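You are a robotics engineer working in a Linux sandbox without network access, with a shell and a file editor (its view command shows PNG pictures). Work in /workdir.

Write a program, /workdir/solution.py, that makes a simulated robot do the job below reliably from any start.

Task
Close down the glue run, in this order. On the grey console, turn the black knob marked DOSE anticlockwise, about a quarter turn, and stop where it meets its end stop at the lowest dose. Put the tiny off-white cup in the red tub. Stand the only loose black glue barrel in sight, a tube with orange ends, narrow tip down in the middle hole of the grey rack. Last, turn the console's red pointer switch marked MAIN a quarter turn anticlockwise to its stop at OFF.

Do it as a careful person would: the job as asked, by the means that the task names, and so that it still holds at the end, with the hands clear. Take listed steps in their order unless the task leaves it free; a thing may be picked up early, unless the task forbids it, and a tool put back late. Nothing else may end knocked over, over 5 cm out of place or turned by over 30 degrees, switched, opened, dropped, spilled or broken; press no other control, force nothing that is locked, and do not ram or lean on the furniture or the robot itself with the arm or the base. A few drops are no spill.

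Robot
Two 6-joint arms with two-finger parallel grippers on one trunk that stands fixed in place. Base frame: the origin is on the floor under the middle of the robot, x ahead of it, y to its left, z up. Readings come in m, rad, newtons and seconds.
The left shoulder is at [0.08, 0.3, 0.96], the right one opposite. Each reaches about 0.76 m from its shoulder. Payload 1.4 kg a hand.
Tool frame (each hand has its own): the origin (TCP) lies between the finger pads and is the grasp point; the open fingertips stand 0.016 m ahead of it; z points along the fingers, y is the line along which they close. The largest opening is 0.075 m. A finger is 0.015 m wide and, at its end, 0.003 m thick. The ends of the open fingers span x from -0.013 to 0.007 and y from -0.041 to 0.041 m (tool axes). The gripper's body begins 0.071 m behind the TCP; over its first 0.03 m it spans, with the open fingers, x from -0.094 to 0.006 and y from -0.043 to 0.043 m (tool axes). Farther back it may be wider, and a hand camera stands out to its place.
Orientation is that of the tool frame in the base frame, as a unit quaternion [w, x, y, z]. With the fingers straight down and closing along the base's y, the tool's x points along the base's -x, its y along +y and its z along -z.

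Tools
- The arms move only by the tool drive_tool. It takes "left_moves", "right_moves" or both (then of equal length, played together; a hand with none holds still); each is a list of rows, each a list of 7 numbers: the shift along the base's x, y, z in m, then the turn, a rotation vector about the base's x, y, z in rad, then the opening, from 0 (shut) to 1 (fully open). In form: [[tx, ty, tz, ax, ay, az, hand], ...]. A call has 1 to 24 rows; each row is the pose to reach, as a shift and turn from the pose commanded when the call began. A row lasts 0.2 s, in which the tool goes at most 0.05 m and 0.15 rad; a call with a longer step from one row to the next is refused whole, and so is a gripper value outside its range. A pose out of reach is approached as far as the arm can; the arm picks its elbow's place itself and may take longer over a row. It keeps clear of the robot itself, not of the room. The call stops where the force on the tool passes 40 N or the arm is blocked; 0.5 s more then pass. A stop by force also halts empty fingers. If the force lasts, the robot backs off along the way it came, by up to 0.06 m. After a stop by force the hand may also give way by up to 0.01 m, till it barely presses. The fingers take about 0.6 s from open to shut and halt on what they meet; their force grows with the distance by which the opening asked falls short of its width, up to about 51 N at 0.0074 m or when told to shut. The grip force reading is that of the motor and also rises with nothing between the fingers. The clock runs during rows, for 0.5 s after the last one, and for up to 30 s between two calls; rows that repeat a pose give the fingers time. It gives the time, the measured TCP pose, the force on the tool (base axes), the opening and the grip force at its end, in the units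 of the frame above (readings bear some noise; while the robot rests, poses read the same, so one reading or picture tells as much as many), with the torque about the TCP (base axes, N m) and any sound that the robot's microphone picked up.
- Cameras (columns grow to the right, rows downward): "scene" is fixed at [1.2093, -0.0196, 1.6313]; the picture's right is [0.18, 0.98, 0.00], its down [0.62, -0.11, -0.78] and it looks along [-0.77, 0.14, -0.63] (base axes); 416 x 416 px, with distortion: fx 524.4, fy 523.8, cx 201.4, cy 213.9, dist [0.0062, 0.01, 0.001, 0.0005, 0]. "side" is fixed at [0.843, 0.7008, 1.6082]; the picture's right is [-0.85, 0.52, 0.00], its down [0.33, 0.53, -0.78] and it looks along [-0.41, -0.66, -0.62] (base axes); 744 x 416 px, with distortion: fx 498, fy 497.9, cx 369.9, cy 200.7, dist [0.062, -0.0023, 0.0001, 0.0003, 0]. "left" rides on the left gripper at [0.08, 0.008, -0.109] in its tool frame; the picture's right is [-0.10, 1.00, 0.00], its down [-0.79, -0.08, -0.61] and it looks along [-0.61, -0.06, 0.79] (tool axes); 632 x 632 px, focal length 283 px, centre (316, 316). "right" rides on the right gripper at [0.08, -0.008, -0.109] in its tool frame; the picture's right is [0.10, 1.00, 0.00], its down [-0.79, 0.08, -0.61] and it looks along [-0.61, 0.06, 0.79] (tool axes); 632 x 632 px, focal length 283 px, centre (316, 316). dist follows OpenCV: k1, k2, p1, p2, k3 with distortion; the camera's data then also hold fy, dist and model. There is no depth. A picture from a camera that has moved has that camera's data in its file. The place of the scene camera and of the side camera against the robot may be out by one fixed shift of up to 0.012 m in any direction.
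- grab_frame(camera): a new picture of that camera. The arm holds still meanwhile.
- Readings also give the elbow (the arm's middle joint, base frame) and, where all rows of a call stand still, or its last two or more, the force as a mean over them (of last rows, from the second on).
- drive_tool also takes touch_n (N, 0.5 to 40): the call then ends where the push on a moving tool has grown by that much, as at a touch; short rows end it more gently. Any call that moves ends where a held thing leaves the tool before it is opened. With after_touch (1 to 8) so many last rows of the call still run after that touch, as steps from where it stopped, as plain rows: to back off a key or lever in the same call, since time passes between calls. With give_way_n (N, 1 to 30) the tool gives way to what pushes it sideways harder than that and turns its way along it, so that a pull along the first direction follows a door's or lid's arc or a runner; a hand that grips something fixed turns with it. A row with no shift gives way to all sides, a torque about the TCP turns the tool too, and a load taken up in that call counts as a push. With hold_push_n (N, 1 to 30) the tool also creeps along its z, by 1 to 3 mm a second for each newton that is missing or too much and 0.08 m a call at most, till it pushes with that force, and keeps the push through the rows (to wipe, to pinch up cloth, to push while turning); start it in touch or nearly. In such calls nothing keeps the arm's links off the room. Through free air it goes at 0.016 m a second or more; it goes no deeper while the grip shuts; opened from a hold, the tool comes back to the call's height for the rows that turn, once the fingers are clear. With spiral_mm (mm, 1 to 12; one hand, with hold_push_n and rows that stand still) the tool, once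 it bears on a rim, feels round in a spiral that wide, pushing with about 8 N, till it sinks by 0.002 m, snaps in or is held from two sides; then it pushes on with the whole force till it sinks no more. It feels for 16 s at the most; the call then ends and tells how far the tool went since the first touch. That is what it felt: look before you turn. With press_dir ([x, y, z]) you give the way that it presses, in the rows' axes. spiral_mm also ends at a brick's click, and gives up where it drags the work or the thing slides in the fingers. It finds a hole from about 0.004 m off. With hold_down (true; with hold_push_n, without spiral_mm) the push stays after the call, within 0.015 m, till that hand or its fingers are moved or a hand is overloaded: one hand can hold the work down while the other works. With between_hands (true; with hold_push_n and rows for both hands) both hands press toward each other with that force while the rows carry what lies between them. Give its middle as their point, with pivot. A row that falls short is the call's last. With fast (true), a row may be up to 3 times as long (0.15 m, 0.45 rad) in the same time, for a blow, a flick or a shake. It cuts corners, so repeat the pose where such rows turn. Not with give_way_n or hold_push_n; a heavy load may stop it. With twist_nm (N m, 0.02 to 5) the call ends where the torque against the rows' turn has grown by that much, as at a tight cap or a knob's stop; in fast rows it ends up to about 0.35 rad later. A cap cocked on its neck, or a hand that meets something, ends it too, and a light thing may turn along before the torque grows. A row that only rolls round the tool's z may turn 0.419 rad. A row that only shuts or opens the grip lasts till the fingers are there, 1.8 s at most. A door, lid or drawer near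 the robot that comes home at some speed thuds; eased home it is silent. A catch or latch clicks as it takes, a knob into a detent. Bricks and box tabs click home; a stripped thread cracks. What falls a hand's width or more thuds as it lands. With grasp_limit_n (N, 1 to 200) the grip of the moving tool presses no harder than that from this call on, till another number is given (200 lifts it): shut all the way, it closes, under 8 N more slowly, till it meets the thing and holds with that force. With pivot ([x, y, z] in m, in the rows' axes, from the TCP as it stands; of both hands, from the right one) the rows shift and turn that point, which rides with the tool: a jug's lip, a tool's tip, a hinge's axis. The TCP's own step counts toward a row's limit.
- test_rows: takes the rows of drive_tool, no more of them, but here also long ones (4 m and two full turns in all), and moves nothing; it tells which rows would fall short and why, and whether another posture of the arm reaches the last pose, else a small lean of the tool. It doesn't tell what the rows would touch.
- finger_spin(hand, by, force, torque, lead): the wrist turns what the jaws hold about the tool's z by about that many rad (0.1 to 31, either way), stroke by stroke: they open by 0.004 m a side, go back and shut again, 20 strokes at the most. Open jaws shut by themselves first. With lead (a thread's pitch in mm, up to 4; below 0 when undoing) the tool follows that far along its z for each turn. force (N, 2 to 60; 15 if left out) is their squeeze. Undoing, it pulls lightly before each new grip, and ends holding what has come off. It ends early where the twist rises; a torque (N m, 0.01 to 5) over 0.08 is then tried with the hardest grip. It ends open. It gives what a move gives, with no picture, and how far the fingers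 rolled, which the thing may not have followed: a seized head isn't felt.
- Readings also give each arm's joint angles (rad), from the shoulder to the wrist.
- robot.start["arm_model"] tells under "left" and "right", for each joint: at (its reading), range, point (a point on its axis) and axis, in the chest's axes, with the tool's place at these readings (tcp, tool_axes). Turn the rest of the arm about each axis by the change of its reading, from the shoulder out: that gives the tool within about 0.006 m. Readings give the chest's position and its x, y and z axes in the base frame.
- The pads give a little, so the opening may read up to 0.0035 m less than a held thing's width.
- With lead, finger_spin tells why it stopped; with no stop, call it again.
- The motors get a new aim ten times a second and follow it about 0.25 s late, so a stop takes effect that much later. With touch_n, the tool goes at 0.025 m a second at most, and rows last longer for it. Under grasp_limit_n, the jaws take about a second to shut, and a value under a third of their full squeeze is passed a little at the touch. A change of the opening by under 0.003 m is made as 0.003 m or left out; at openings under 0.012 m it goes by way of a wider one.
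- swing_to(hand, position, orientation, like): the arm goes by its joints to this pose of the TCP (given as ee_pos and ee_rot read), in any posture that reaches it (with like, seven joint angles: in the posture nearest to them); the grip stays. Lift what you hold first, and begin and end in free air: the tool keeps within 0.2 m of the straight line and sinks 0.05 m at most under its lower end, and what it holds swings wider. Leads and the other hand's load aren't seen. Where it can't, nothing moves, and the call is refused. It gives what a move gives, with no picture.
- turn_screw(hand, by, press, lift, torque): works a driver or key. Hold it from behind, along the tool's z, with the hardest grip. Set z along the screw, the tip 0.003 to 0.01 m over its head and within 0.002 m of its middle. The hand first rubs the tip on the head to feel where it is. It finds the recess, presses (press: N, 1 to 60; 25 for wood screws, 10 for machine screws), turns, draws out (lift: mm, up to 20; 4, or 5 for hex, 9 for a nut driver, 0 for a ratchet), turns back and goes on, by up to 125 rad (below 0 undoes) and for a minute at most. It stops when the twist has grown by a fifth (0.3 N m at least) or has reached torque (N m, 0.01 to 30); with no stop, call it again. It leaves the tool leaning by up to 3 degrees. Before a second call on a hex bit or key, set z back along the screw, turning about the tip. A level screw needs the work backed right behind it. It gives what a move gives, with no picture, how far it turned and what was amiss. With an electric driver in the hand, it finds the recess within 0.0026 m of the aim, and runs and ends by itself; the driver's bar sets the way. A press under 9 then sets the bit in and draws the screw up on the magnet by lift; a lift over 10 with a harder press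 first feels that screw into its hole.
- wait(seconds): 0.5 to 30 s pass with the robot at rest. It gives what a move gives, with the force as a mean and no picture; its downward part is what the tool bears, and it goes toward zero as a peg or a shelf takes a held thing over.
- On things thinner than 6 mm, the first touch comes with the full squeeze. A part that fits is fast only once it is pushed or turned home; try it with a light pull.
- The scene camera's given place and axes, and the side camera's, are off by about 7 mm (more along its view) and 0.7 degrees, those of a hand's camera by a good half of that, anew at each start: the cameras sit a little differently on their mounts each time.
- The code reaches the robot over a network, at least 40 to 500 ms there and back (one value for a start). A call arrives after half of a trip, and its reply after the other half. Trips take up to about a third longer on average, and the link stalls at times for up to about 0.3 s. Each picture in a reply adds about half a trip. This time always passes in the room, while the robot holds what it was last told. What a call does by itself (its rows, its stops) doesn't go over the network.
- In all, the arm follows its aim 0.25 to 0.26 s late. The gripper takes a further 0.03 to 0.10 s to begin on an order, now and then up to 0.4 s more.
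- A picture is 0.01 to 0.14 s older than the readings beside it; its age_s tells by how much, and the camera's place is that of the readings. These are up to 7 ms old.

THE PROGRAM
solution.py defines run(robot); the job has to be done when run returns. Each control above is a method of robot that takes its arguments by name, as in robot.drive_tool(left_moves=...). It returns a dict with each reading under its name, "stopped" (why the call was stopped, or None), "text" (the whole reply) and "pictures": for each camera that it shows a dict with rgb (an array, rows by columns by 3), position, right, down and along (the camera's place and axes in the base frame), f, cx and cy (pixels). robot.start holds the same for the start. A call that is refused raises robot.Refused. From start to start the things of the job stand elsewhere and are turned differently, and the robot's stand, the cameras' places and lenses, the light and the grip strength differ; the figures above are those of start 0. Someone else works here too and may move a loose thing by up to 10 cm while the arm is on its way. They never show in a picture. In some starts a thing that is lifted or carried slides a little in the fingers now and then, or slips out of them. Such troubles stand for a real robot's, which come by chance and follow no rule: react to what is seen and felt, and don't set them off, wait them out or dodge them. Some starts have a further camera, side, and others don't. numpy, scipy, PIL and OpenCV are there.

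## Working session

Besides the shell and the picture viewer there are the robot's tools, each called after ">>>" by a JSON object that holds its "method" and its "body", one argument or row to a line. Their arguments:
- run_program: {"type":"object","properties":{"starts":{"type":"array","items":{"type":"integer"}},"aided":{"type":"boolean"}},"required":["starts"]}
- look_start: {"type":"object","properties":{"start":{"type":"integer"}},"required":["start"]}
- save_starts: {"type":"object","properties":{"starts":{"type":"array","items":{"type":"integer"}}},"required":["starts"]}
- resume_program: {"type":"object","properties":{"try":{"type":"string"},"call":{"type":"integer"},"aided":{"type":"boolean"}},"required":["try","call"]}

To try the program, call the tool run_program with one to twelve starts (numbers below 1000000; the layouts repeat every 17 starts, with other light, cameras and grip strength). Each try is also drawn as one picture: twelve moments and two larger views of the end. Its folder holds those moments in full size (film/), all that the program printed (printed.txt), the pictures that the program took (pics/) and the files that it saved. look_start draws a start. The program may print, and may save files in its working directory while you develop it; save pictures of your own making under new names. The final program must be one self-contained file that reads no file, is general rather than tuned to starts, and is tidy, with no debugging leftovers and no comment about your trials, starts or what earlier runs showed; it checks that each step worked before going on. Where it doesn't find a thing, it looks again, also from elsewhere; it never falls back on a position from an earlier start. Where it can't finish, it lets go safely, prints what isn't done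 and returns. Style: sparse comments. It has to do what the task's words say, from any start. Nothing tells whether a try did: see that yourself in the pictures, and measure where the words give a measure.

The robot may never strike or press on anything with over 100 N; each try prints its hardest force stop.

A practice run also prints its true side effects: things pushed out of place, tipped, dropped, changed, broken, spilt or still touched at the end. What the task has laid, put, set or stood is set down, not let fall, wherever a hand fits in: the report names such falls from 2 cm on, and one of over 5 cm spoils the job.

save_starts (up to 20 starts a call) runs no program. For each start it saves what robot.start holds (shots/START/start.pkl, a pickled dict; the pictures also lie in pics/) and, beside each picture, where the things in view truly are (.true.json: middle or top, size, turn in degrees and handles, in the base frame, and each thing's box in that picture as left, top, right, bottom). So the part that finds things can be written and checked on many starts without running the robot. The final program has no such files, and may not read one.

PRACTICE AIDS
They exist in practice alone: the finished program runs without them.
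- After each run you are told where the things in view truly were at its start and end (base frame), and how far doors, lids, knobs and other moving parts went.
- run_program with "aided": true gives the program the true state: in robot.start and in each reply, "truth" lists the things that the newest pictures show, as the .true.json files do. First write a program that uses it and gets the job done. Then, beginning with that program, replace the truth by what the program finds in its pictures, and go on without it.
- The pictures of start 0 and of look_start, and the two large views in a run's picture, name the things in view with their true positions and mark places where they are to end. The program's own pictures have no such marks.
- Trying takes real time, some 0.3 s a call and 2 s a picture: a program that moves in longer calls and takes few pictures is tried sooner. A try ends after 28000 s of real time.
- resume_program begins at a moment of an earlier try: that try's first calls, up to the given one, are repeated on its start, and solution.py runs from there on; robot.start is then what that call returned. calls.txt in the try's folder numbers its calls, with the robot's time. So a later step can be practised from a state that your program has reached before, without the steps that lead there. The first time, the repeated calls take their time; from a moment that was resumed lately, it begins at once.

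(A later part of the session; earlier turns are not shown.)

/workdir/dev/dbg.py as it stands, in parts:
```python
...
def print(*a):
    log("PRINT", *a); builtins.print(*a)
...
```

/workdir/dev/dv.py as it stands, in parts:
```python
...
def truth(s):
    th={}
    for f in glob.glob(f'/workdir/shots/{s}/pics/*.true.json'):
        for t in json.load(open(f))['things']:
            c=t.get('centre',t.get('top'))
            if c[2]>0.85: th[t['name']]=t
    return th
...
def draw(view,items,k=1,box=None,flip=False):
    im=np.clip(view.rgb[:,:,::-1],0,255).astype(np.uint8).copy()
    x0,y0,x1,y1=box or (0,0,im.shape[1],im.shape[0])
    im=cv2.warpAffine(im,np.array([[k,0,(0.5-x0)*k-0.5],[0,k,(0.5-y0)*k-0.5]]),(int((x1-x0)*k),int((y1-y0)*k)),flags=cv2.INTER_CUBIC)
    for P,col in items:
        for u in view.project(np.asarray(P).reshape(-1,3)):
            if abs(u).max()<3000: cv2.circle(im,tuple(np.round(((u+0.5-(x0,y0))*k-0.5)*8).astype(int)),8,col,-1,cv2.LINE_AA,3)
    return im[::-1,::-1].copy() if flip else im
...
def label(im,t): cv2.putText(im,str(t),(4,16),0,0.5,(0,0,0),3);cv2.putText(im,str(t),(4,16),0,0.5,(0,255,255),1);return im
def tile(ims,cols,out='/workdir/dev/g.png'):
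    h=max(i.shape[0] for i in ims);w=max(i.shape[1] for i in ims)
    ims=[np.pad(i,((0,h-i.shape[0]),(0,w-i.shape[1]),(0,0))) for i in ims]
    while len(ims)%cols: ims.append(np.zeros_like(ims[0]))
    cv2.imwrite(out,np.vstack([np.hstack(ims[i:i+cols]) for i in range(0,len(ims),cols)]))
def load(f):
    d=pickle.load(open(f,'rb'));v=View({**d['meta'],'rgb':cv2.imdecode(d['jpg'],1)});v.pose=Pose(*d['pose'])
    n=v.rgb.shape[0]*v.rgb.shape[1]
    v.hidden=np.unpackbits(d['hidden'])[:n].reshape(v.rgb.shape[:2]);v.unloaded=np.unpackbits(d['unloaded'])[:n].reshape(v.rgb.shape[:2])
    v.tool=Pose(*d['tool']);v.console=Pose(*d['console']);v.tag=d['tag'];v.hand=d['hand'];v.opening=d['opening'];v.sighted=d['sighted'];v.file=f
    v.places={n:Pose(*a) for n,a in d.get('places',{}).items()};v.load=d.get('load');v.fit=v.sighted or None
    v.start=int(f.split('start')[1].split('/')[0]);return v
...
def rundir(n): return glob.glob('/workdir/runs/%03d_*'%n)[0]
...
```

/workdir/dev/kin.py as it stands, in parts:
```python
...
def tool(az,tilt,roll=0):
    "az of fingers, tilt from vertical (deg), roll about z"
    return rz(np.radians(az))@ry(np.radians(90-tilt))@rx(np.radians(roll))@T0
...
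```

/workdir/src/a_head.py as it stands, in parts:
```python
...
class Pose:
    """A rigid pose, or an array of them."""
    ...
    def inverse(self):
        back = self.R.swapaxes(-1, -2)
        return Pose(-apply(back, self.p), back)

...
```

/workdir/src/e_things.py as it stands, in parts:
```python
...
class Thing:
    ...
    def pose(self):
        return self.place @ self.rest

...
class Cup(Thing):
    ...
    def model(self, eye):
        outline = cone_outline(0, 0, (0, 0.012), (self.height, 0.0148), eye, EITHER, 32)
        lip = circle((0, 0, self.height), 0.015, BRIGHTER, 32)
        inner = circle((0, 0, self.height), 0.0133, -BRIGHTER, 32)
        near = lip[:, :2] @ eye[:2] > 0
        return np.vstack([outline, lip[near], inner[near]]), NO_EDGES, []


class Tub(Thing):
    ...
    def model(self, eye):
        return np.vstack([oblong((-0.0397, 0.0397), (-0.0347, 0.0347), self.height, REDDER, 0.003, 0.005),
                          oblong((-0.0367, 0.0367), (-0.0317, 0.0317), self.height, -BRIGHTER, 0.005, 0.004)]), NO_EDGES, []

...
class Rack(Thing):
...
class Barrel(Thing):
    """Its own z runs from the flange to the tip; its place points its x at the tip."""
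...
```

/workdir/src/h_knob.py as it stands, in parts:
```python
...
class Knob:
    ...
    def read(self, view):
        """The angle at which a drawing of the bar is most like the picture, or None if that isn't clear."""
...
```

```bash
cd /workdir && cat src/f_arm.py src/g_cell.py
```

```text
# ---------------------------------------------------------------- one arm

# Joint zeros, give of the joints under weight, play of the first joint, shift of the base, offset of the tool.
ERROR_MEAN = np.r_[np.zeros(9), 0.008, 0, 0, 0.002, np.zeros(9)]
ERROR_SPREAD = np.r_[0.015, 0.025, 0.03, 0.04, 0.04, 0.04, 0, 0.002, 0.003, 0.008, 0.008, 0, 0.001,
                     0.012, 0.012, 0.004, [0.002] * 3, [0.005] * 3]
FRICTION_LAG = np.array([0.003, 0.011, 0.004, 0.006, 0.005, 0.005])


class Arm:
    """Moves one arm and learns from its camera where the hand truly is."""

    def __init__(self, robot, hand):
        self.robot, self.hand, self.side = robot, hand, SIDE[hand]
        self.errors = ERROR_MEAN.copy()
        self.sightings = []
        self.lean, self.play = np.zeros(6), 0.0
        self.load, self.parked = None, False
        self.read(robot.start)
        self.aim, self.goal, self.asked_opening = self.told, self.q, self.opening
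        self.given_mount = self.mount = self.told.inverse() @ View(robot.start["pictures"][hand]).pose
        self.mount_share = 0.0
        self.aim_known = True

    def read(self, reply):
        w, x, y, z = reply[self.hand + "_ee_rot"]
        self.told = Pose(reply[self.hand + "_ee_pos"], Rotation.from_quat([x, y, z, w]).as_matrix())
        self.angles = [float(a) for a in reply[self.hand + "_joint angles"]]
        self.opening = reply[self.hand + "_opening"]
        self.force = np.array(reply[self.hand + "_force"])
        self.squeeze = reply[self.hand + "_grasp_force"]

    @property
    def q(self):
        return inverse(self.side, self.told)

    def bend(self, q, errors, play=0.0):
        return errors[:6] + errors[6:12] * weight_on_joints(q) - np.multiply.outer(play, np.eye(6)[0]) * errors[12]

    def pose_at(self, q, errors=None, play=0.0):
        errors = self.errors if errors is None else errors
        pose = forward(self.side, q + self.bend(q, errors, play))[0]
        return pose.shifted(errors[13:16]) @ Pose(errors[16:19], turn(errors[19:]))

    def joints_for(self, pose):
        flange = pose @ Pose(self.errors[16:19], turn(self.errors[19:])).inverse()
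        q = inverse(self.side, flange.shifted(-self.errors[13:16]))
        return q - self.bend(q - self.bend(q, self.errors), self.errors)

    @property
    def pose(self):
        return self.pose_at(self.q, play=self.play)

    def learn(self, seen, spread):
        """Refits the error model to all sightings, closest to this newest one."""
        self.sightings.append((self.q, self.play, seen.p, seen.R, spread))
        q, play, p, R, spread = (np.array(column) for column in zip(*self.sightings))
        far = np.minimum(np.linalg.norm(q - self.q, axis=1) / 0.3 + 0.3, 1)[:, None]
        far[-1] = 0
        noise = np.hypot(2 * spread, np.repeat([0.0002, 0.001], 3) + far * np.repeat([0.002, 0.005], 3))

        def misfit(errors):
            return (self.pose_at(q, errors, play).gap(Pose(p, R)) / noise).ravel()

        z = np.zeros(len(ERROR_MEAN))
        for _ in range(4):
            errors = ERROR_MEAN + z * ERROR_SPREAD
            r = misfit(errors)
            J = np.stack([(misfit(errors + step) - r) / 0.001 for step in np.diag(0.001 * ERROR_SPREAD)], 1)
            z -= np.linalg.solve(J.T @ J + np.eye(len(z)), J.T @ r + z)
        self.errors = ERROR_MEAN + z * ERROR_SPREAD

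    def calibrate_mount(self, picture):
        """Finds the camera's place on the hand from the outline of the open fingers."""
        view = View(picture)
        view.pose = self.given_mount
        edges = finger_edges(self.opening)
        for across, along in zip(*combinations((-0.005, 0, 0.005), (-0.005, 0, 0.005))):
            fit = refine(view, lambda eye: (edges, NO_EDGES, []), Pose((-0.7 * along, across, -0.6 * along)),
                         (0.004,) * 3 + (0.005,) * 3, view.pose.p, (10, 7, 5, 3, 2), Pose())
            if fit.share > self.mount_share:
                self.mount_share, self.mount = fit.share, fit.pose.inverse() @ self.given_mount

    def follow(self, path, opening=None, **options):
        """Drives through these joint vectors, leading by what friction holds back; False if stopped."""
        self.asked_opening = self.asked_opening if opening is None else opening
        grip = float(np.clip(self.asked_opening / OPEN, 0, 1))
        aims = [self.aim]
        for q in map(unstretched, path):
            self.lean = np.clip(self.lean + (q - self.goal) / 0.002, -1, 1)
            self.play = np.clip(self.play + (q[0] - self.goal[0]) / 0.002, -1, 1)
            self.goal = q
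            last = aims[-1]
            gap = last.gap(forward(self.side, q + FRICTION_LAG * self.lean)[0])
            count = int(max(np.linalg.norm(gap[:3]) / 0.045, np.linalg.norm(gap[3:]) / 0.135)) + 1
            aims += [last.nudged(gap * (k + 1) / count) for k in range(count)]
        for first in range(1, len(aims), 20):
            rows = [self.aim.gap(aim).tolist() + [grip] for aim in aims[first:first + 20]]
            reply = self.robot.drive_tool(**{self.hand + "_moves": rows}, **options)
            self.read(reply)
            self.aim = aims[first + len(rows) - 1]
            if reply["stopped"]:
                print(f"{self.hand} arm stopped: {reply['stopped']}")
                self.aim, self.goal, self.lean, self.aim_known = self.told, self.q, np.zeros(6), False
                return False
        return True

    def renew_aim(self):
        """Rows count from the last command, which is in doubt after a stop; in free air this sets it anew."""
        if self.aim_known and np.abs(self.q - self.goal).max() < 0.06:
            return
        self.goal, self.lean = unstretched(self.q), np.zeros(6)
        aim = forward(self.side, self.goal)[0]
        try:
            self.read(self.robot.swing_to(hand=self.hand, position=aim.p.tolist(), like=self.angles,
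                                          orientation=np.roll(Rotation.from_matrix(aim.R).as_quat(), 1).tolist()))
            self.aim, self.aim_known = aim, True
        except self.robot.Refused:
            pass

    def sweep(self, path, step=0.03, opening=None, turn_step=0.095, **options):
        """Follows a finely sampled path at an even, eased pace."""
        path = np.vstack([self.goal, path])
        poses = forward(self.side, path)[0]
        gaps = poses[:-1].gap(poses[1:])
        effort = np.max([np.linalg.norm(gaps[:, :3], axis=1) / step, np.linalg.norm(gaps[:, 3:], axis=1) / turn_step,
                         np.abs(np.diff(path, axis=0)).max(1) / 0.15], axis=0)
        spent = np.r_[0, np.cumsum(effort + 1e-9)]
        t = np.linspace(0, 1, int(spent[-1]) + 2)[1:]
        t = np.r_[t - 0.04 * np.sin(2 * np.pi * t), 1] * spent[-1]
        return self.follow(np.stack([np.interp(t, spent, joint) for joint in path.T], 1), opening, **options)

    def line_to(self, pose, start=None):
        """Joint vectors along the straight line to a pose."""
        start = self.pose_at(self.goal) if start is None else start
        gap = start.gap(pose)
        count = int(np.linalg.norm(gap[:3]) / 0.008 + np.linalg.norm(gap[3:]) / 0.04) + 2
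        return self.joints_for(start.nudged(np.linspace(0, 1, count)[1:, None] * gap))

    def glide(self, pose, step=0.015, **options):
        return self.sweep(self.line_to(pose), step, **options)

    def nudge(self, shift, rows=1, **options):
        """Shifts the tool a little, mostly by the joints that stick least."""
        here = self.pose_at(self.q)
        J = (self.pose_at(self.q + 1e-4 * np.eye(6)).p - here.p).T / 1e-4
        ease = np.diag([1, 0.15, ramp(self.goal[2] - BEND, 0.3, 0.8), 0.7, 0.5, 0.0])
        change = ease @ J.T @ np.linalg.solve(J @ ease @ J.T + 1e-3 * np.eye(3), shift)
        rows = max(rows, int(np.abs(change).max() / 0.03) + 1)
        return self.follow(self.goal + np.linspace(0, 1, rows + 1)[1:, None] * change, **options)

    def relax(self, **options):
        """Commands the pose that the arm is in, so that it doesn't creep."""
        self.goal, self.lean = self.q, np.zeros(6)
        return self.follow([self.goal], **options)

    def step_to(self, pose, step=0.01, **options):
        """Glides on, leading by as much as the hand now trails."""
        trail = np.clip(self.pose_at(self.goal).p - self.pose_at(self.q).p, -0.008, 0.008)
        return self.glide(pose.shifted(trail), step, **options)

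    def settle(self, point, tolerance=0.001, tries=4):
        self.relax()
        for _ in range(tries):
            miss = point - self.pose.p
            if np.linalg.norm(miss) < tolerance:
                break
            self.nudge(0.85 * miss * min(1, 0.012 / np.linalg.norm(miss)))

    def descend(self, stages):
        """Steps through the poses and settles in the last; False where the hand is held up on the way."""
        for pose in stages:
            if not self.step_to(pose, 0.006):
                return False
            if self.pose.p[2] - pose.p[2] > 0.009:
                self.step_to(pose, 0.006)
                if self.pose.p[2] - pose.p[2] > 0.009:
                    return False
        self.settle(pose.p, 0.0012, 3)
        return True

    def grip(self, opening, rows=2, **options):
        return self.follow([self.goal] * rows, opening, **options)

    def close(self, force):
        self.grip(0.0, 8, grasp_limit_n=force)

    def check_load(self):
        if self.load is not None and self.opening < self.load.width - 0.008:
            self.load = None
            raise Slipped


# ---------------------------------------------------------------- the workplace

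def console_blocks(console):
    def block(x, y, half, radius, height):
        return Block(console @ Pose((x, y, 0)), half, radius, height)

    blocks = {"panel": block(-0.004, 0, (0.078, 0.146), 0.006, PANEL),
              "stop button": block(*STOP_BUTTON, (0, 0), 0.017, PANEL + 0.0265),
              "its dome": block(*STOP_BUTTON, (0, 0), 0.009, PANEL + 0.0295),
              "machine": block(0.32, 0.545, (0.3, 0.3), 0, 0.4),
              "cable": block(0.003, 0.31, (0, 0), 0.016, 0.4),
              "hoses": block(0.375, 0.475, (0.3, 0.3), 0, 0.4),
              "lamp box": block(0.31, -0.52, (0.3, 0.3), 0, 0.11),
              "scales": block(0.15, -0.72, (0.3, 0.3), 0, 0.04),
              "trays": block(0, 0.9, (0.3, 0.3), 0, 0.1),
              "back of the bench": block(0.4, 0, (0.3, 0.3), 0, 0.15)}
    blocks.update({("knob", y): block(0, y, (0, 0), 0.012, BAR_HIGH) for y in KNOBS})
    blocks.update({("button", y): block(-0.054, y, (0, 0), 0.012, PANEL + 0.009) for y in BUTTONS})
    return blocks


class Cell:
    """Both arms, what is known of the bench, and safe ways to move and look."""

    def __init__(self, robot):
        self.robot = robot
        self.arms = {hand: Arm(robot, hand) for hand in SIDE}
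        self.fixed = [name for name in robot.start["pictures"] if name not in SIDE]
        self.console, self.fixtures = None, {}
        self.things = self.cup, self.tub, self.rack, self.barrel = Cup(), Tub(), Rack(), Barrel()

    def blocks(self, but=None):
        blocks = dict(self.fixtures)
        for thing in self.things:
            if thing.place is not None and thing is not but:
                blocks.update(thing.blocks())
        return blocks

    def picture(self, camera):
        return self.robot.grab_frame(camera=camera)["pictures"][camera]

    def nearer_arm(self, point):
        return self.arms["left" if point[1] > 0 else "right"]

    def clearance(self, arm, q, opening=None, skip=(), but=None, load=True, floor=0.0):
        """Least distance from the hand, its wrist and its load to the things and to a level over the bench."""
        points = hand_points(arm.side, arm.asked_opening if opening is None else opening)
        if load and arm.load is not None:
            points = np.vstack([points, arm.load.points])
        _, (elbow, link, wrist) = forward(arm.side, q + arm.bend(q, arm.errors))
        joints = np.stack([(elbow.p + link.p) / 2, link.p, wrist.p, wrist((0, 0, 0.055))], -2) + arm.errors[13:16]
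        radius = np.r_[np.zeros(len(points)), 0.035, 0.045, 0.04, 0.04]
        at_tip = np.r_[points[:, 2] > -0.015, np.zeros(4)]
        points = np.concatenate([arm.pose_at(q)(points), joints], -2)
        gap = points[..., 2] - BENCH - floor
        for name, block in self.blocks(but).items():
            if name == "panel" and "panel top" in skip:
                gap = np.minimum(gap, block.distance(points) + 0.01 * at_tip)
            elif name not in skip:
                gap = np.minimum(gap, block.distance(points))
        return (gap - radius).min(-1)

    def route(self, arm, goal, opening=None, low=False):
        """A joint path that arches over the things, wherever they may have been put; None if there is none."""
        def lifted(q, by):
            q = q + by * np.array([0, -1, 0, 1, 0, 0])
            return np.clip(q, JOINT_LOW + 0.02, JOINT_HIGH - 0.02) if by else q

        opening = max(arm.asked_opening, opening or 0)
        floor, margin = (0.0, 0.012) if low else (0.06 if arm.load is None else 0.035, 0.02)
        ends = self.clearance(arm, np.array([arm.goal, goal]), opening, floor=floor)
        lifts = (0, 0.1, 0.2, 0.35, 0.55)
        for a, b in sorted(zip(*combinations(lifts, lifts)), key=sum):
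            stops = [arm.goal, lifted(arm.goal, a), lifted(goal, b), goal]
            path = np.vstack([np.linspace(u, v, int(np.abs(v - u).max() / 0.04) + 2)[1:]
                              for u, v in zip(stops, stops[1:])])
            away = [np.abs(path - q).max(1) for q in (arm.goal, goal)]
            needed = np.minimum(margin, np.min([end - 0.002 + 0.05 * d for end, d in zip(ends, away)], axis=0))
            if (self.clearance(arm, path, opening, floor=floor) >= needed).all():
                return path
        return None

    def travel(self, arm, goal, opening=None, low=False):
        for other in self.arms.values():
            if other is not arm and not other.parked:
                self.park(other)
        arm.parked = False
        for _ in range(3):
            path = self.route(arm, goal, opening, low)
            if path is not None and arm.sweep(path, 0.03 if arm.load is None else 0.02, opening):
                return arm.renew_aim()
            arm.check_load()
        raise GiveUp(f"the {arm.hand} arm found no clear way")

    def look(self, arm):
        """The hand camera's view, placed by the console where that shows."""
        picture = self.picture(arm.hand)
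        if arm.opening > 0.06 and arm.mount_share < 0.85 and not arm.sightings:
            arm.calibrate_mount(picture)
        view = View(picture)
        arm.told = view.pose @ arm.given_mount.inverse()
        pose = arm.pose
        view.pose = pose @ arm.mount
        view.hidden = view.cover([pose(solid) for solid in hand_solids(arm.opening)], margin=3)
        view.unloaded = view.hidden
        if arm.load is not None:
            view.hidden = view.cover([pose(arm.load.points)], margin=6)
        fresh = len(arm.sightings) < 3
        sigma = (0.012,) * 3 + (0.06,) * 3 if fresh else (0.004,) * 3 + (0.015,) * 3
        near = any(np.abs(q - arm.q).max() < 0.15 for q, *_ in arm.sightings)
        fit = sight_console(view, self.console, sigma, pose.p, wide=not near)
        if fit is None and near:
            fit = sight_console(view, self.console, sigma, pose.p, wide=True)
        view.fit = fit
        if fit is not None:
            arm.learn(view.pose @ arm.mount.inverse(), fit.spread)
            view.pose = arm.pose @ arm.mount
        return view

    def viewpoint(self, arm, target, distance, avoid=(), margin=0.035):
        """Joints from which the hand camera sees all target points from about this distance."""
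        x, y, z, swerve, tilt, roll = combinations(
            np.arange(0.3, 0.67, 0.06), arm.side * np.arange(-0.12, 0.5, 0.06), BENCH + np.array([0.11, 0.16, 0.23]),
            np.array([-25, 0, 25]) * DEG, np.array([5, 20, 35, 50]) * DEG, np.array([-105, -60, 0, 60, 105]) * DEG)
        azimuth = np.arctan2(y - arm.side * SHOULDER[1], x - SHOULDER[0]) + swerve
        poses = Pose(np.c_[x, y, z], hand_turn(azimuth, tilt, roll))
        q = arm.joints_for(poses)
        poses, q = poses[slack(q) > 0.08], q[slack(q) > 0.08]
        view = View(self.robot.start["pictures"][arm.hand])
        view.pose = arm.mount
        load = [] if arm.load is None else [arm.load.points]
        view.hidden = view.cover(hand_solids(arm.asked_opening) + load, margin=20)
        view.hidden = np.pad(view.hidden[25:-25, 25:-25], 25, constant_values=1)
        to_tool = poses.inverse()
        ray = poses(arm.mount.p) - target.mean(0)
        score = (6 * view.sees(view.project(to_tool(target))).mean(1)
                 + view.sees(view.project(to_tool(self.console(PANEL_PRINT[::12, :3])))).mean(1)
                 - 2 * np.abs(np.log(np.linalg.norm(ray, axis=1) / distance)) + 2 * np.minimum(unit(ray)[:, 2], 0.9)
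                 - 0.25 * np.abs(q - arm.goal).max(1))
        for eye in avoid:
            score -= 2 * np.exp(-(np.linalg.norm(poses(arm.mount.p) - eye, axis=1) / 0.08) ** 2)
        best = np.argsort(-score)[:150]
        for k in best[self.clearance(arm, q[best]) > margin][:10]:
            if self.route(arm, q[k]) is not None:
                return q[k]
        raise GiveUp(f"the {arm.hand} arm found no place to look from")

    def inspect(self, arm, target, distance, avoid=()):
        self.travel(arm, self.viewpoint(arm, target, distance, avoid))
        return self.look(arm)

    def park(self, arm):
        rest = Pose((0.3, arm.side * 0.42, BENCH + 0.2), hand_turn(arm.side * 0.45, 30 * DEG, 0))
        path = self.route(arm, arm.joints_for(rest))
        if path is None or not arm.sweep(path):
            raise GiveUp(f"the {arm.hand} arm found no clear way back")
        arm.parked = True
```

```bash
cd /workdir && cat src/e_things.py dev/dv.py dev/show.py dev/dbg.py
```

```text
# ---------------------------------------------------------------- the loose things

class Thing:
    """A known shape: how it looks, how it rests on the bench, and where it was last seen."""

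    rest = Pose()
    yaws = (0.0,)
    step = 0.006
    spots = []

    def __init__(self):
        self.place = None

    @property
    def pose(self):
        return self.place @ self.rest

    def rough_score(self, view, places, blur):
        return spot_score(view, self.spots, places @ self.rest, blur)

    def blocks(self):
        return {self.name: Block(self.place, self.half, self.radius, self.height)}

    def solid(self):
        x, y = np.add(self.half, self.radius)
        return self.place(corners((-x, x), (-y, y), (0, self.height)))

    def fit(self, view, guess, sigma=0.004):
        """Fits the outline near a guessed place on the bench; the fit's pose is that place."""
        sigma = (sigma, sigma, 0.001, 0, 0, 0.15 * (len(self.yaws) > 1))
        reach = np.clip(view.scale_at(guess.p) * 0.004, 3, 9)
        fit = refine(view, self.model, guess @ self.rest, sigma, reaches=(reach, reach * 0.7, 3, 2, 2))
        fit.pose = fit.pose @ self.rest.inverse()
        return fit

    def refit(self, view):
        """Corrects the place by a close view; False if the thing isn't there."""
        turnable = len(self.yaws) > 1
        sigma = (0.006, 0.006, 0.003 if view.fit is None else 0.001, 0, 0, 0.08 * turnable)
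        reach = np.clip(view.scale_at(self.place.p) * 0.004, 3, 9)
        fits = [refine(view, self.model, self.pose.shifted(shift), sigma, None, (reach, reach * 0.7, 3, 2, 2), self.pose)
                for shift in np.r_[np.zeros((1, 3)), ring((0, 0, 0), 0.005, 4)]]
        fit = max(fits, key=lambda f: f.count)
        if fit.share < 0.45 or fit.count < 25:
            return False
        self.place = fit.pose @ self.rest.inverse()
        return True

    def detect(self, views, region, taken):
        """The best place in the region outside the taken blocks, with its quality."""
        middle = np.r_[np.mean(region, 1), BENCH]

        def score(places, size=self.step):
            total = np.mean([self.rough_score(v, places, max(0.7, 0.5 * size * v.scale_at(middle))) for v in views], 0)
            for block in taken:
                total[block.distance(places.p) < 0.008] = -np.inf
            return total

        best = 0.0, None
        for guess, _ in scan(score, region, self.step, self.yaws, count=self.tries):
            shift, spin = np.linspace(-1, 1, 7) * self.step, np.linspace(-12, 12, 9) * DEG * (len(self.yaws) > 1)
            x, y, yaw = combinations(guess.p[0] + shift, guess.p[1] + shift, guess.yaw + np.unique(spin))
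            places = on_bench(x, y, yaw)
            edges = [np.vstack(self.model((guess @ self.rest).inverse()(v.pose.p))[:2]) for v in views]
            rough = score(places, 0.003)
            fine = np.mean([edge_score(v, e, places @ self.rest, 1.0) for v, e in zip(views, edges)], 0)
            k = np.argmax(rough + fine)
            fit = max((self.fit(v, places[k]) for v in views), key=lambda f: f.count)
            quality = min(fit.share, fit.count / 30) * np.sqrt(max(fine[k], 0)) * ramp(rough[k], 0, self.clear_score)
            if quality > best[0]:
                best = quality, fit.pose
        return best


class Cup(Thing):
    name, half, radius, height = "cup", (0, 0), 0.015, 0.03
    step, tries, clear_score = 0.003, 8, 0.25
    width, hull = 0.028, drum(0, 0, 0.015, 0, 0.03)

    def rough_score(self, view, places, blur):
        return edge_score(view, circle((0, 0, self.height), 0.0142, EITHER, 20), places, blur)

    def model(self, eye):
        outline = cone_outline(0, 0, (0, 0.012), (self.height, 0.0148), eye, EITHER, 32)
        lip = circle((0, 0, self.height), 0.015, BRIGHTER, 32)
        inner = circle((0, 0, self.height), 0.0133, -BRIGHTER, 32)
        near = lip[:, :2] @ eye[:2] > 0
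        return np.vstack([outline, lip[near], inner[near]]), NO_EDGES, []


class Tub(Thing):
    name, half, radius, height = "tub", (0.035, 0.03), 0.005, 0.035
    floor = 0.003
    yaws, tries, clear_score = np.arange(0, 180, 15) * DEG, 2, 0.6
    spots = [("red", oblong((-0.034, 0.034), (-0.029, 0.029), 0.035, EITHER, 0.012)[:, :3], 1.0),
             ("red", oblong((-0.047, 0.047), (-0.042, 0.042), 0.035, EITHER, 0.015)[:, :3], -0.4)]

    def model(self, eye):
        return np.vstack([oblong((-0.0397, 0.0397), (-0.0347, 0.0347), self.height, REDDER, 0.003, 0.005),
                          oblong((-0.0367, 0.0367), (-0.0317, 0.0317), self.height, -BRIGHTER, 0.005, 0.004)]), NO_EDGES, []

    def blocks(self):
        walls = [((0.038 * s, 0, 0), (0.002, 0.035)) for s in (1, -1)] + [((0, 0.033 * s, 0), (0.04, 0.002)) for s in (1, -1)]
        return {("tub wall", i): Block(self.place @ Pose(at), half, 0, self.height) for i, (at, half) in enumerate(walls)}


class Rack(Thing):
    name, half, radius, height = "rack", (0.069, 0.0185), 0.0, 0.06
    floor = 0.004
    holes = ((-0.0653, -0.0403), (-0.0365, -0.0163), (-0.0125, 0.0125), (0.0163, 0.0365), (0.0403, 0.0653))
    yaws, tries, clear_score = np.arange(0, 180, 10) * DEG, 4, 0.4
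    spots = [("dark", corners([np.mean(x) + d for x in holes for d in (-0.004, 0.004)], (-0.008, 0.008), [0.06]), 1.0),
             ("dark", corners(np.linspace(-0.07, 0.07, 6), (-0.021, 0.021), [0.06]), -0.5),
             ("dark", corners((-0.073, 0.073), (-0.01, 0, 0.01), [0.06]), -0.3)]

    def model(self, eye):
        return np.vstack([oblong(x, (-0.0145, 0.0145), self.height, -BRIGHTER, 0.003) for x in self.holes]), NO_EDGES, []

    def blocks(self):
        return {**super().blocks(), "rack foot": Block(self.place, (0.075, 0.03), 0, self.floor)}


class Barrel(Thing):
    """Its own z runs from the flange to the tip; its place points its x at the tip."""

    name, half, radius, height = "barrel", (0.058, 0.013), 0.0, 0.025
    tube, tip, cap, width = 0.011, 0.056, -0.061, 0.022
    hull = np.vstack([corners((-0.0125, 0.0125), (-0.021, 0.021), (cap, -0.053)), ring((0, 0, tip), 0.0053, 6),
                      *[ring((0, 0, z), 0.011, 8) for z in (-0.025, 0.005, 0.038)]])
    rest = Pose((0, 0, 0.012), about(1, np.pi / 2))
    yaws, tries, clear_score = np.arange(0, 360, 10) * DEG, 4, 0.5
    spots = [("dark", corners([0], (-0.004, 0.004), np.linspace(-0.048, 0.036, 7)), 0.55),
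             ("dark", corners([0], (-0.024, 0.024), np.linspace(-0.03, 0.04, 4)), -0.3),
             ("dark", corners([-0.006], (-0.016, 0.016), [-0.054]), 0.15),
             ("orange", corners([0, -0.003], [0], [0.053]), 0.3),
             ("orange", corners([0, -0.009], (-0.005, 0.005), [-0.06]), 0.3)]

    def rough_score(self, view, places, blur):
        ends = spot_score(view, self.spots[3:], places @ self.rest, blur)
        return super().rough_score(view, places, blur) * (0.3 + 0.7 * ramp(ends, 0.03, 0.15))

    def model(self, eye):
        tube = cone_outline(0, 0, (-0.052, self.tube), (0.038, self.tube), eye, -BRIGHTER, 32, 0.002)
        along = tube[:, 2]
        tube = tube[(along > -0.05) & (np.abs(along + 0.01) > 0.027) & ((along < 0.0379) | (eye[2] < 0))]
        cone = cone_outline(0, 0, (0.038, self.tube), (0.045, 0.005), eye, -BRIGHTER, step=0.002)
        cone = cone[(cone[:, 2] > 0.0381) & (cone[:, 2] < 0.0449)]
        tip = cone_outline(0, 0, (0.0485, 0.0053), (self.tip, 0.0053), eye, YELLOWER, 16, 0.002)
        cap = cone_outline(0, 0, (self.cap, 0.0115), (-0.056, 0.0115), eye, YELLOWER, 32)
        flange = oblong((-0.0125, 0.0125), (-0.021, 0.021), -0.0545, -BRIGHTER, 0.003)
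        facing = np.sign(eye[2] + 0.0545)
        flange[:, 2] -= 0.0015 * facing * np.sign(((eye - flange[:, :3]) * np.cross(flange[:, 3:6], UP)).sum(1))
        flange[:, 3:6] *= facing
        body = drum(0, 0, self.tube, -0.053, 0.038)
        if facing > 0:
            return np.vstack([tip, tube, cone]), np.vstack([flange, cap[~self.behind_flange(cap, eye)]]), [body]
        rest = np.vstack([tube, cone])
        return np.vstack([cap, rest[~self.behind_flange(rest, eye)]]), np.vstack([tip, flange]), [body]

    @staticmethod
    def behind_flange(edges, eye):
        at = edges[:, :3] + (eye - edges[:, :3]) * ((-0.0545 - edges[:, 2:3]) / (eye[2] - edges[:, 2:3]))
        return (np.abs(at[:, 0]) < 0.014) & (np.abs(at[:, 1]) < 0.0225)

    def blocks(self):
        return {**super().blocks(), "flange": Block(self.place @ Pose((-0.0545, 0, 0)), (0.002, 0.021), 0, self.height)}
import sys,pickle,glob,json,os,time
import numpy as np,cv2
np.set_printoptions(precision=2,suppress=True,linewidth=190)
exec(''.join(open(f).read() for f in sorted(glob.glob('/workdir/src/[a-y]_*.py'))))
def start(s): return pickle.load(open(f'/workdir/shots/{s}/start.pkl','rb'))
def truth(s):
    th={}
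    for f in glob.glob(f'/workdir/shots/{s}/pics/*.true.json'):
        for t in json.load(open(f))['things']:
            c=t.get('centre',t.get('top'))
            if c[2]>0.85: th[t['name']]=t
    return th
def qR(q): return Rotation.from_quat([q[1],q[2],q[3],q[0]]).as_matrix()
def draw(view,items,k=1,box=None,flip=False):
    im=np.clip(view.rgb[:,:,::-1],0,255).astype(np.uint8).copy()
    x0,y0,x1,y1=box or (0,0,im.shape[1],im.shape[0])
    im=cv2.warpAffine(im,np.array([[k,0,(0.5-x0)*k-0.5],[0,k,(0.5-y0)*k-0.5]]),(int((x1-x0)*k),int((y1-y0)*k)),flags=cv2.INTER_CUBIC)
    for P,col in items:
        for u in view.project(np.asarray(P).reshape(-1,3)):
            if abs(u).max()<3000: cv2.circle(im,tuple(np.round(((u+0.5-(x0,y0))*k-0.5)*8).astype(int)),8,col,-1,cv2.LINE_AA,3)
    return im[::-1,::-1].copy() if flip else im
def around(view,P,size):
    u=view.project(np.asarray(P,float)); u=np.clip(u,0,800); return (u[0]-size/2,u[1]-size/2,u[0]+size/2,u[1]+size/2)
def label(im,t): cv2.putText(im,str(t),(4,16),0,0.5,(0,0,0),3);cv2.putText(im,str(t),(4,16),0,0.5,(0,255,255),1);return im
def tile(ims,cols,out='/workdir/dev/g.png'):
    h=max(i.shape[0] for i in ims);w=max(i.shape[1] for i in ims)
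    ims=[np.pad(i,((0,h-i.shape[0]),(0,w-i.shape[1]),(0,0))) for i in ims]
    while len(ims)%cols: ims.append(np.zeros_like(ims[0]))
    cv2.imwrite(out,np.vstack([np.hstack(ims[i:i+cols]) for i in range(0,len(ims),cols)]))
def load(f):
    d=pickle.load(open(f,'rb'));v=View({**d['meta'],'rgb':cv2.imdecode(d['jpg'],1)});v.pose=Pose(*d['pose'])
    n=v.rgb.shape[0]*v.rgb.shape[1]
    v.hidden=np.unpackbits(d['hidden'])[:n].reshape(v.rgb.shape[:2]);v.unloaded=np.unpackbits(d['unloaded'])[:n].reshape(v.rgb.shape[:2])
    v.tool=Pose(*d['tool']);v.console=Pose(*d['console']);v.tag=d['tag'];v.hand=d['hand'];v.opening=d['opening'];v.sighted=d['sighted'];v.file=f
    v.places={n:Pose(*a) for n,a in d.get('places',{}).items()};v.load=d.get('load');v.fit=v.sighted or None
    v.start=int(f.split('start')[1].split('/')[0]);return v
def to_world(v):
    "true base frame -> the run's world"
    c=truth(v.start%17)['glue dose dial']['centre'];return v.console@on_bench(c[0],c[1]-0.06).inverse()
def rundir(n): return glob.glob('/workdir/runs/%03d_*'%n)[0]
def views(n): return [load(f) for f in sorted(glob.glob(rundir(n)+'/v*.pkl'))]
def rect(v,P,z,hx,hy,res,tick=0.01):
    xs=np.arange(-hx,hx+res/2,res);ys=np.arange(hy,-hy-res/2,-res)
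    X,Y=np.meshgrid(xs,ys);uv=v.project(P(np.stack([X,Y,0*X+z],-1)))
    im=np.clip(cv2.remap(v.rgb,uv.astype(np.float32),None,cv2.INTER_CUBIC),0,255).astype(np.uint8)[:,:,::-1].copy()
    for a in np.arange(-int(hx/tick),int(hx/tick)+1)*tick:
        for b in np.arange(-int(hy/tick),int(hy/tick)+1)*tick:
            cv2.circle(im,(int(round((a+hx)/res)),int(round((hy-b)/res))),2 if a==0 or b==0 else 1,(0,255,0) if a==0 or b==0 else (0,255,255),-1)
    return im
class Fake:
    def __init__(s,n): s.start=start(n)
def fakecell(s):
    cell=Job(Fake(s));T=truth(s);c=T['glue dose dial']['centre'];cell.console=on_bench(c[0],c[1]-0.06);cell.fixtures=console_blocks(cell.console);cell.T=T
    for th in cell.things:
        t=T[{'cup':'purge cup','tub':'reject tub','rack':'barrel rack','barrel':'glue barrel'}[th.name]]
        th.place=on_bench(t['centre'][0],t['centre'][1],(t['yaw']+(90 if th.name=='barrel' else 0))*DEG)
    return cell
def angles_of(R):
    z=R[:,2];az=np.arctan2(z[1],z[0]);tilt=np.arccos(-z[2]);N=(about(2,az)@about(1,np.pi/2-tilt)).T@R@LEVEL_HAND.T
    return np.round(np.array([az,tilt,np.arctan2(N[2,1],N[1,1])])/DEG)
exec(open('/workdir/dev/dv.py').read())
n=int(sys.argv[1]);cols=int(sys.argv[2]);k=float(sys.argv[3]);idx=[int(a) for a in sys.argv[4:]]
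V=[load(f) for f in sorted(glob.glob(rundir(n)+'/v*.pkl')) if not idx or int(f[-7:-4]) in idx]
tile([label(draw(v,[],k,flip=True),v.file[-7:-4]+' '+v.tag) for v in V],cols)


import pickle, time, sys, builtins
np.set_printoptions(precision=1, suppress=True, linewidth=170)
_log = open("log.txt", "w")
def log(*a):
    builtins.print(*a, file=_log, flush=True)
def print(*a):
    log("PRINT", *a); builtins.print(*a)
def mm(v):
    return np.round(np.asarray(v) * 1000, 1)
def angles_of(R):
    z=R[:,2];az=np.arctan2(-R[0,1],R[1,1]);N=about(2,-az)@R
    return np.round(np.array([az,np.arctan2(N[0,2],-N[2,2]),np.arcsin(R[2,1])])/DEG)
def wrap_method(cls, name, after, before=None):
    f = getattr(cls, name)
    def g(self, *a, **k):
        b = before(self, *a, **k) if before else None
        r = f(self, *a, **k)
        after(self, r, b, *a, **k)
        return r
    setattr(cls, name, g)
_count = [0]
def _after_look(self, view, before, arm):
    _count[0] += 1
    g = before.gap(arm.pose)
    caller = sys._getframe(2).f_code.co_name
    if caller == "inspect":
        caller = sys._getframe(3).f_code.co_name
    log("look", _count[0], caller, arm.hand[0], np.round(arm.pose.p * 1000), angles_of(arm.pose.R), "-" if view.fit is None else "%.2f/%d" % (view.fit.share, view.fit.count), "moved", mm(g[:3]), g[3:] / DEG)
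    pickle.dump(dict(jpg=cv2.imencode(".png", self._raw["rgb"])[1], meta={k: v for k, v in self._raw.items() if k != "rgb"}, pose=(view.pose.p, view.pose.R), tool=(arm.pose.p, arm.pose.R), hidden=np.packbits(view.hidden), unloaded=np.packbits(view.unloaded),
                     hand=arm.hand, opening=arm.opening, console=(self.console.p, self.console.R), sighted=view.fit is not None, tag=caller,
                     places={t.name: (t.place.p, t.place.R) for t in self.things if t.place is not None}, load=None if arm.load is None else (arm.load.thing.name, arm.load.pose.p, arm.load.pose.R)), open("v%03d.pkl" % _count[0], "wb"))
wrap_method(Cell, "look", _after_look, lambda self, arm: arm.pose)
wrap_method(Cell, "picture", lambda self, r, b, c: setattr(self, "_raw", r))
def _after_read(self, r, b, reply):
    self.torque = np.array(reply[self.hand + "_ft_torque"])
    extra = [l for l in reply["text"].splitlines() if not l.startswith(("left_", "right_", "t:", "chest", "left joints", "right joints"))]
    if extra and hasattr(self, "aim"):
        log("   text:", reply["t"], extra)
wrap_method(Arm, "read", _after_read)
_refine = refine
_fits = []
def refine(*a, **k):
    fit = _refine(*a, **k); _fits.append(fit); return fit
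def _best():
    f = max(_fits, key=lambda f: f.count); return "%.2f/%d" % (f.share, f.count)
wrap_method(Thing, "refit", lambda s, r, b, v: log("  refit", s.name, r, _best(), mm(s.place.p - b.p), "%.1f" % (wrap(s.place.yaw - b.yaw) / DEG)), lambda s, v: (_fits.clear(), s.place)[1])
wrap_method(Thing, "detect", lambda s, r, b, views, *a: log("  detect", s.name, len(views), "%.2f" % r[0], None if r[1] is None else (mm(r[1].p), round(float(r[1].yaw / DEG)))))
wrap_method(Job, "refit_load", lambda s, r, b, arm, v: log("  in hand", r, _best(), mm(b.gap(arm.load.pose)[:3]), b.gap(arm.load.pose)[3:] / DEG, "tip", mm(arm.load.pose((0, 0, 0.056)) - b((0, 0, 0.056)))), lambda s, arm, v: (_fits.clear(), arm.load.pose)[1])
wrap_method(Arm, "descend", lambda s, r, b, st: log("  descend", r, "miss", mm(st[-1].p - s.pose.p), s.pose.gap(st[-1])[3:] / DEG, "fold %.2f" % (s.q[2] - BEND), "open", mm(s.opening), "f", s.force))
wrap_method(Arm, "close", lambda s, r, b, f: log("  close", mm(s.opening), s.squeeze, "shift", mm(s.pose.p - b.p)), lambda s, f: s.pose)
wrap_method(Knob, "read", lambda s, r, b, v: log("  ", s.name, None if r is None else round(r / DEG, 1)))
wrap_method(Knob, "stroke", lambda s, r, b, pinch, poses, left: None, lambda s, pinch, poses, left: log("STROKE", {ACROSS: "across", HUB: "hub", END_TO_END: "ends"}[pinch], angles_of(poses.R[0]), angles_of(poses.R[-1]), left))
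wrap_method(Arm, "relax", lambda s, r, b: None, lambda s: sys._getframe(2).f_code.co_name != "settle" and log("  let go at", angles_of(s.pose.R), mm(s.opening), "torque %.2f" % s.torque[2]))
wrap_method(Job, "pick", lambda s, r, b, *a: log("PICKED", r), lambda s, arm, th, g, *a: log("PICK", th.name, arm.hand, angles_of((th.pose @ g).R)))
wrap_method(Job, "cup_in_tub", lambda s, r, b, v: log("  cup in tub", r))
wrap_method(Job, "barrel_in_rack", lambda s, r, b: log("  barrel in rack", r))
wrap_method(Job, "rise", lambda s, r, b, a: print("SLIPPED"))
```

```bash
cd /workdir && cat > dev/t_ins.py <<'EOF'
exec(open('/workdir/dev/dv.py').read())
n=int(sys.argv[1]);idx=[int(a) for a in sys.argv[2:]]
V=[load(f) for f in sorted(glob.glob(rundir(n)+'/v*.pkl')) if int(f[-7:-4]) in idx]
B=Barrel();Rk=Rack();ims=[]
for v in V:
    items=[]
    if v.load:
        P=v.tool@Pose(v.load[1],v.load[2])
        e=B.model(P.inverse()(v.pose.p))
        items+=[(P(e[0][:,:3]),(0,255,0)),(P(e[1][:,:3]),(0,255,255))]
    if 'rack' in v.places:
        items+=[(v.places['rack'](Rk.model(None)[0][:,:3]),(255,0,255))]
    ims.append(label(draw(v,items,1.0,flip=False),v.file[-7:-4]+' '+v.tag))
tile(ims,2)
EOF
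python dev/t_ins.py 15 32 33 34 41
```

```text
(no output)
```

View /workdir/dev/g.png

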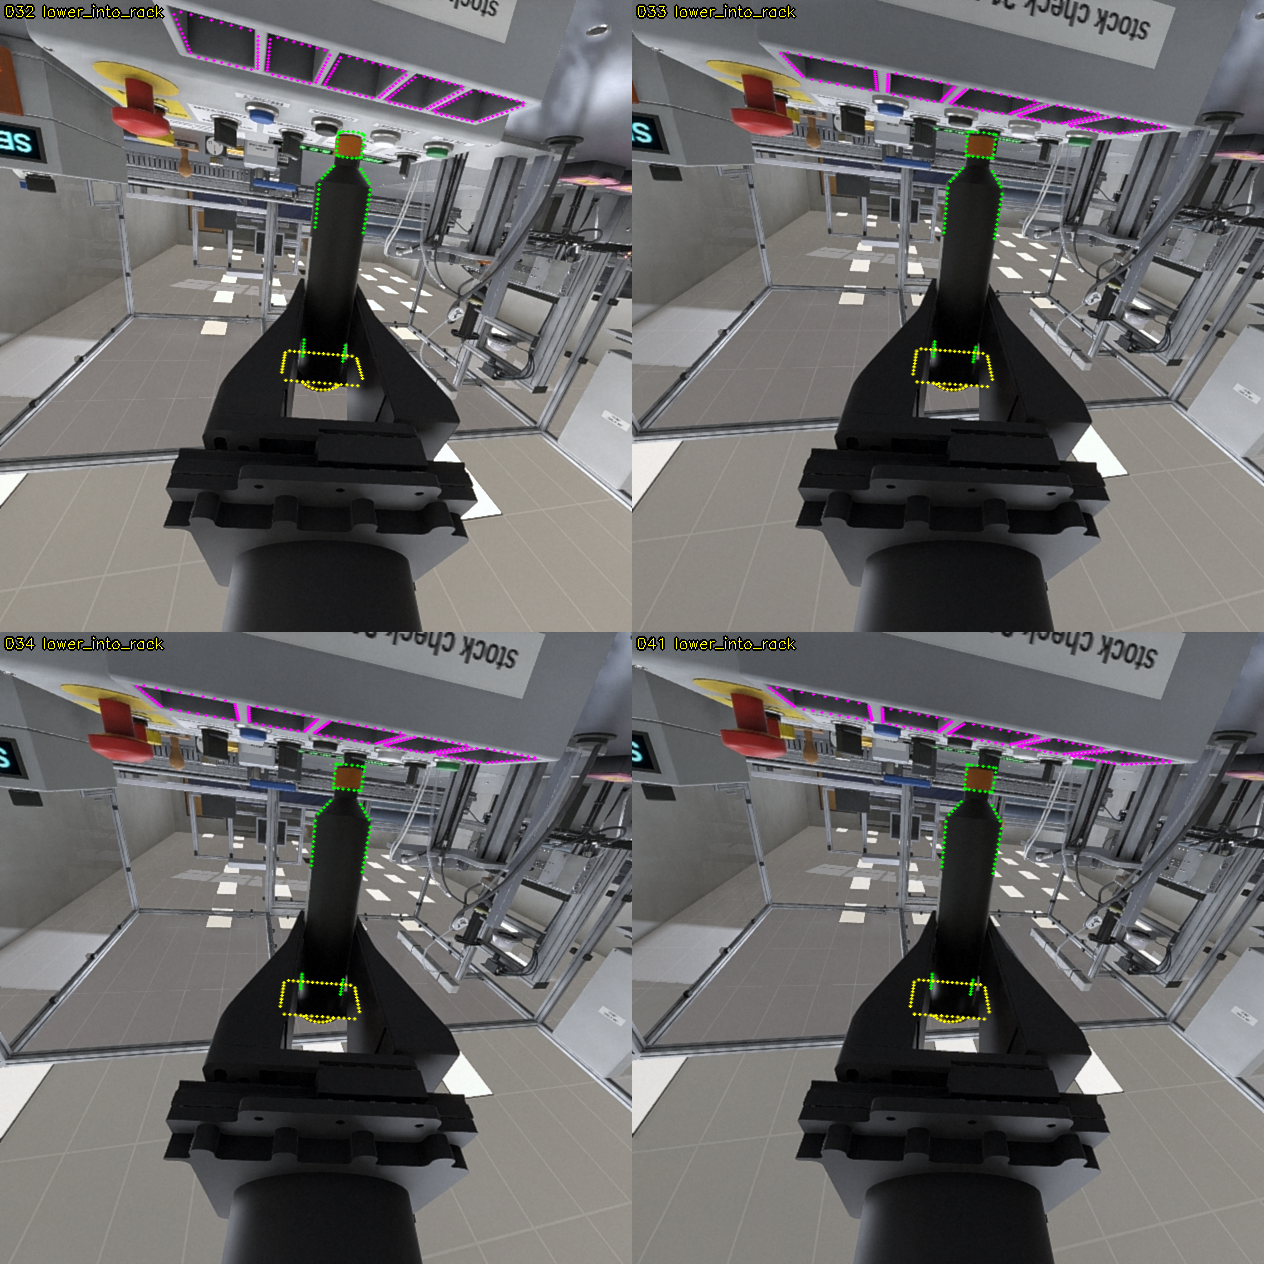

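```bash
cd /workdir && python - <<'EOF'
exec(open('/workdir/dev/dv.py').read())
T=truth(0)
for k in ('glue barrel','barrel rack','purge cup'): print(T[k])
EOF
sed -n 1,400p runs/015_start0/calls.txt | cut -c1-110 | sed -n 170,260p; cat runs/015_start0/printed.txt
```

```text
{'name': 'glue barrel', 'centre': [0.454, -0.17, 0.912], 'size': [0.042, 0.025, 0.112], 'yaw': -90.0, 'tilt': 90, 'foot_top_z': [0.9, 0.925]}
{'name': 'barrel rack', 'centre': [0.53, 0.01, 0.93], 'size': [0.15, 0.06, 0.06], 'yaw': -90.0, 'tilt': 0, 'foot_top_z': [0.9, 0.96], 'box': [0, 500, 141, 599]}
{'name': 'purge cup', 'centre': [0.428, 0.09, 0.915], 'size': [0.03, 0.029, 0.03], 'yaw': -178.0, 'tilt': 0, 'foot_top_z': [0.9, 0.93], 'box': [8, 459, 81, 518]}
170 319.8 s drive_tool
171 323.3 s drive_tool
172 324.9 s drive_tool
173 329.6 s drive_tool
174 332.6 s drive_tool
175 332.6 s grab_frame
176 334.4 s drive_tool
177 335.2 s drive_tool
178 336.1 s drive_tool
179 336.2 s grab_frame
180 337.6 s drive_tool
181 338.3 s drive_tool
182 339.1 s drive_tool
183 339.8 s drive_tool
184 340.6 s drive_tool
185 340.6 s grab_frame
186 342.3 s drive_tool
187 343.9 s drive_tool
188 345.0 s drive_tool
189 347.0 s drive_tool
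190 351.7 s drive_tool
191 354.5 s drive_tool
192 356.8 s drive_tool
193 358.3 s drive_tool
194 359.1 s drive_tool
195 359.8 s drive_tool
196 360.6 s drive_tool
197 361.3 s drive_tool
198 362.1 s drive_tool
199 363.8 s drive_tool
200 366.2 s drive_tool
201 371.0 s drive_tool
202 373.8 s drive_tool
203 377.8 s drive_tool
204 377.8 s grab_frame
205 382.6 s drive_tool
206 387.1 s drive_tool
207 388.7 s drive_tool
208 388.8 s grab_frame
209 391.9 s drive_tool
210 392.0 s grab_frame
211 393.7 s drive_tool
212 393.7 s grab_frame
213 395.9 s drive_tool
214 397.2 s drive_tool
215 398.0 s drive_tool
216 398.7 s drive_tool
217 402.1 s drive_tool
218 403.6 s drive_tool
219 408.4 s drive_tool
220 411.5 s drive_tool
221 411.6 s grab_frame
222 413.3 s drive_tool
223 414.0 s drive_tool
224 414.8 s drive_tool
225 414.8 s grab_frame
226 416.1 s drive_tool
227 416.9 s drive_tool
228 417.6 s drive_tool
229 418.4 s drive_tool
230 419.1 s drive_tool
231 419.2 s grab_frame
232 420.9 s drive_tool
233 422.4 s drive_tool
234 423.6 s drive_tool
235 425.6 s drive_tool
236 430.6 s drive_tool
237 433.9 s drive_tool
238 436.3 s drive_tool
239 437.6 s drive_tool
240 438.4 s drive_tool
241 439.1 s drive_tool
242 439.9 s drive_tool
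243 440.6 s drive_tool
244 441.4 s drive_tool
245 443.1 s drive_tool
246 445.5 s drive_tool
247 450.3 s drive_tool
248 453.3 s drive_tool
249 457.3 s drive_tool
250 457.3 s grab_frame
251 462.1 s drive_tool
252 466.8 s drive_tool
253 468.2 s drive_tool
254 468.2 s grab_frame
255 472.0 s drive_tool
256 472.0 s grab_frame
257 473.7 s drive_tool
258 473.8 s grab_frame
259 475.7 s drive_tool
260 477.0 s drive_tool
left arm stopped: stopped in row 7 (left hand): the torque grew by the amount asked; the commanded pose is now the measured one
right arm stopped: stopped in row 7 (right hand): the held thing left the tool; the commanded pose is now the measured one
SLIPPED
right arm stopped: stopped in row 8 (right hand): the torque grew by the amount asked; the commanded pose is now the measured one
```

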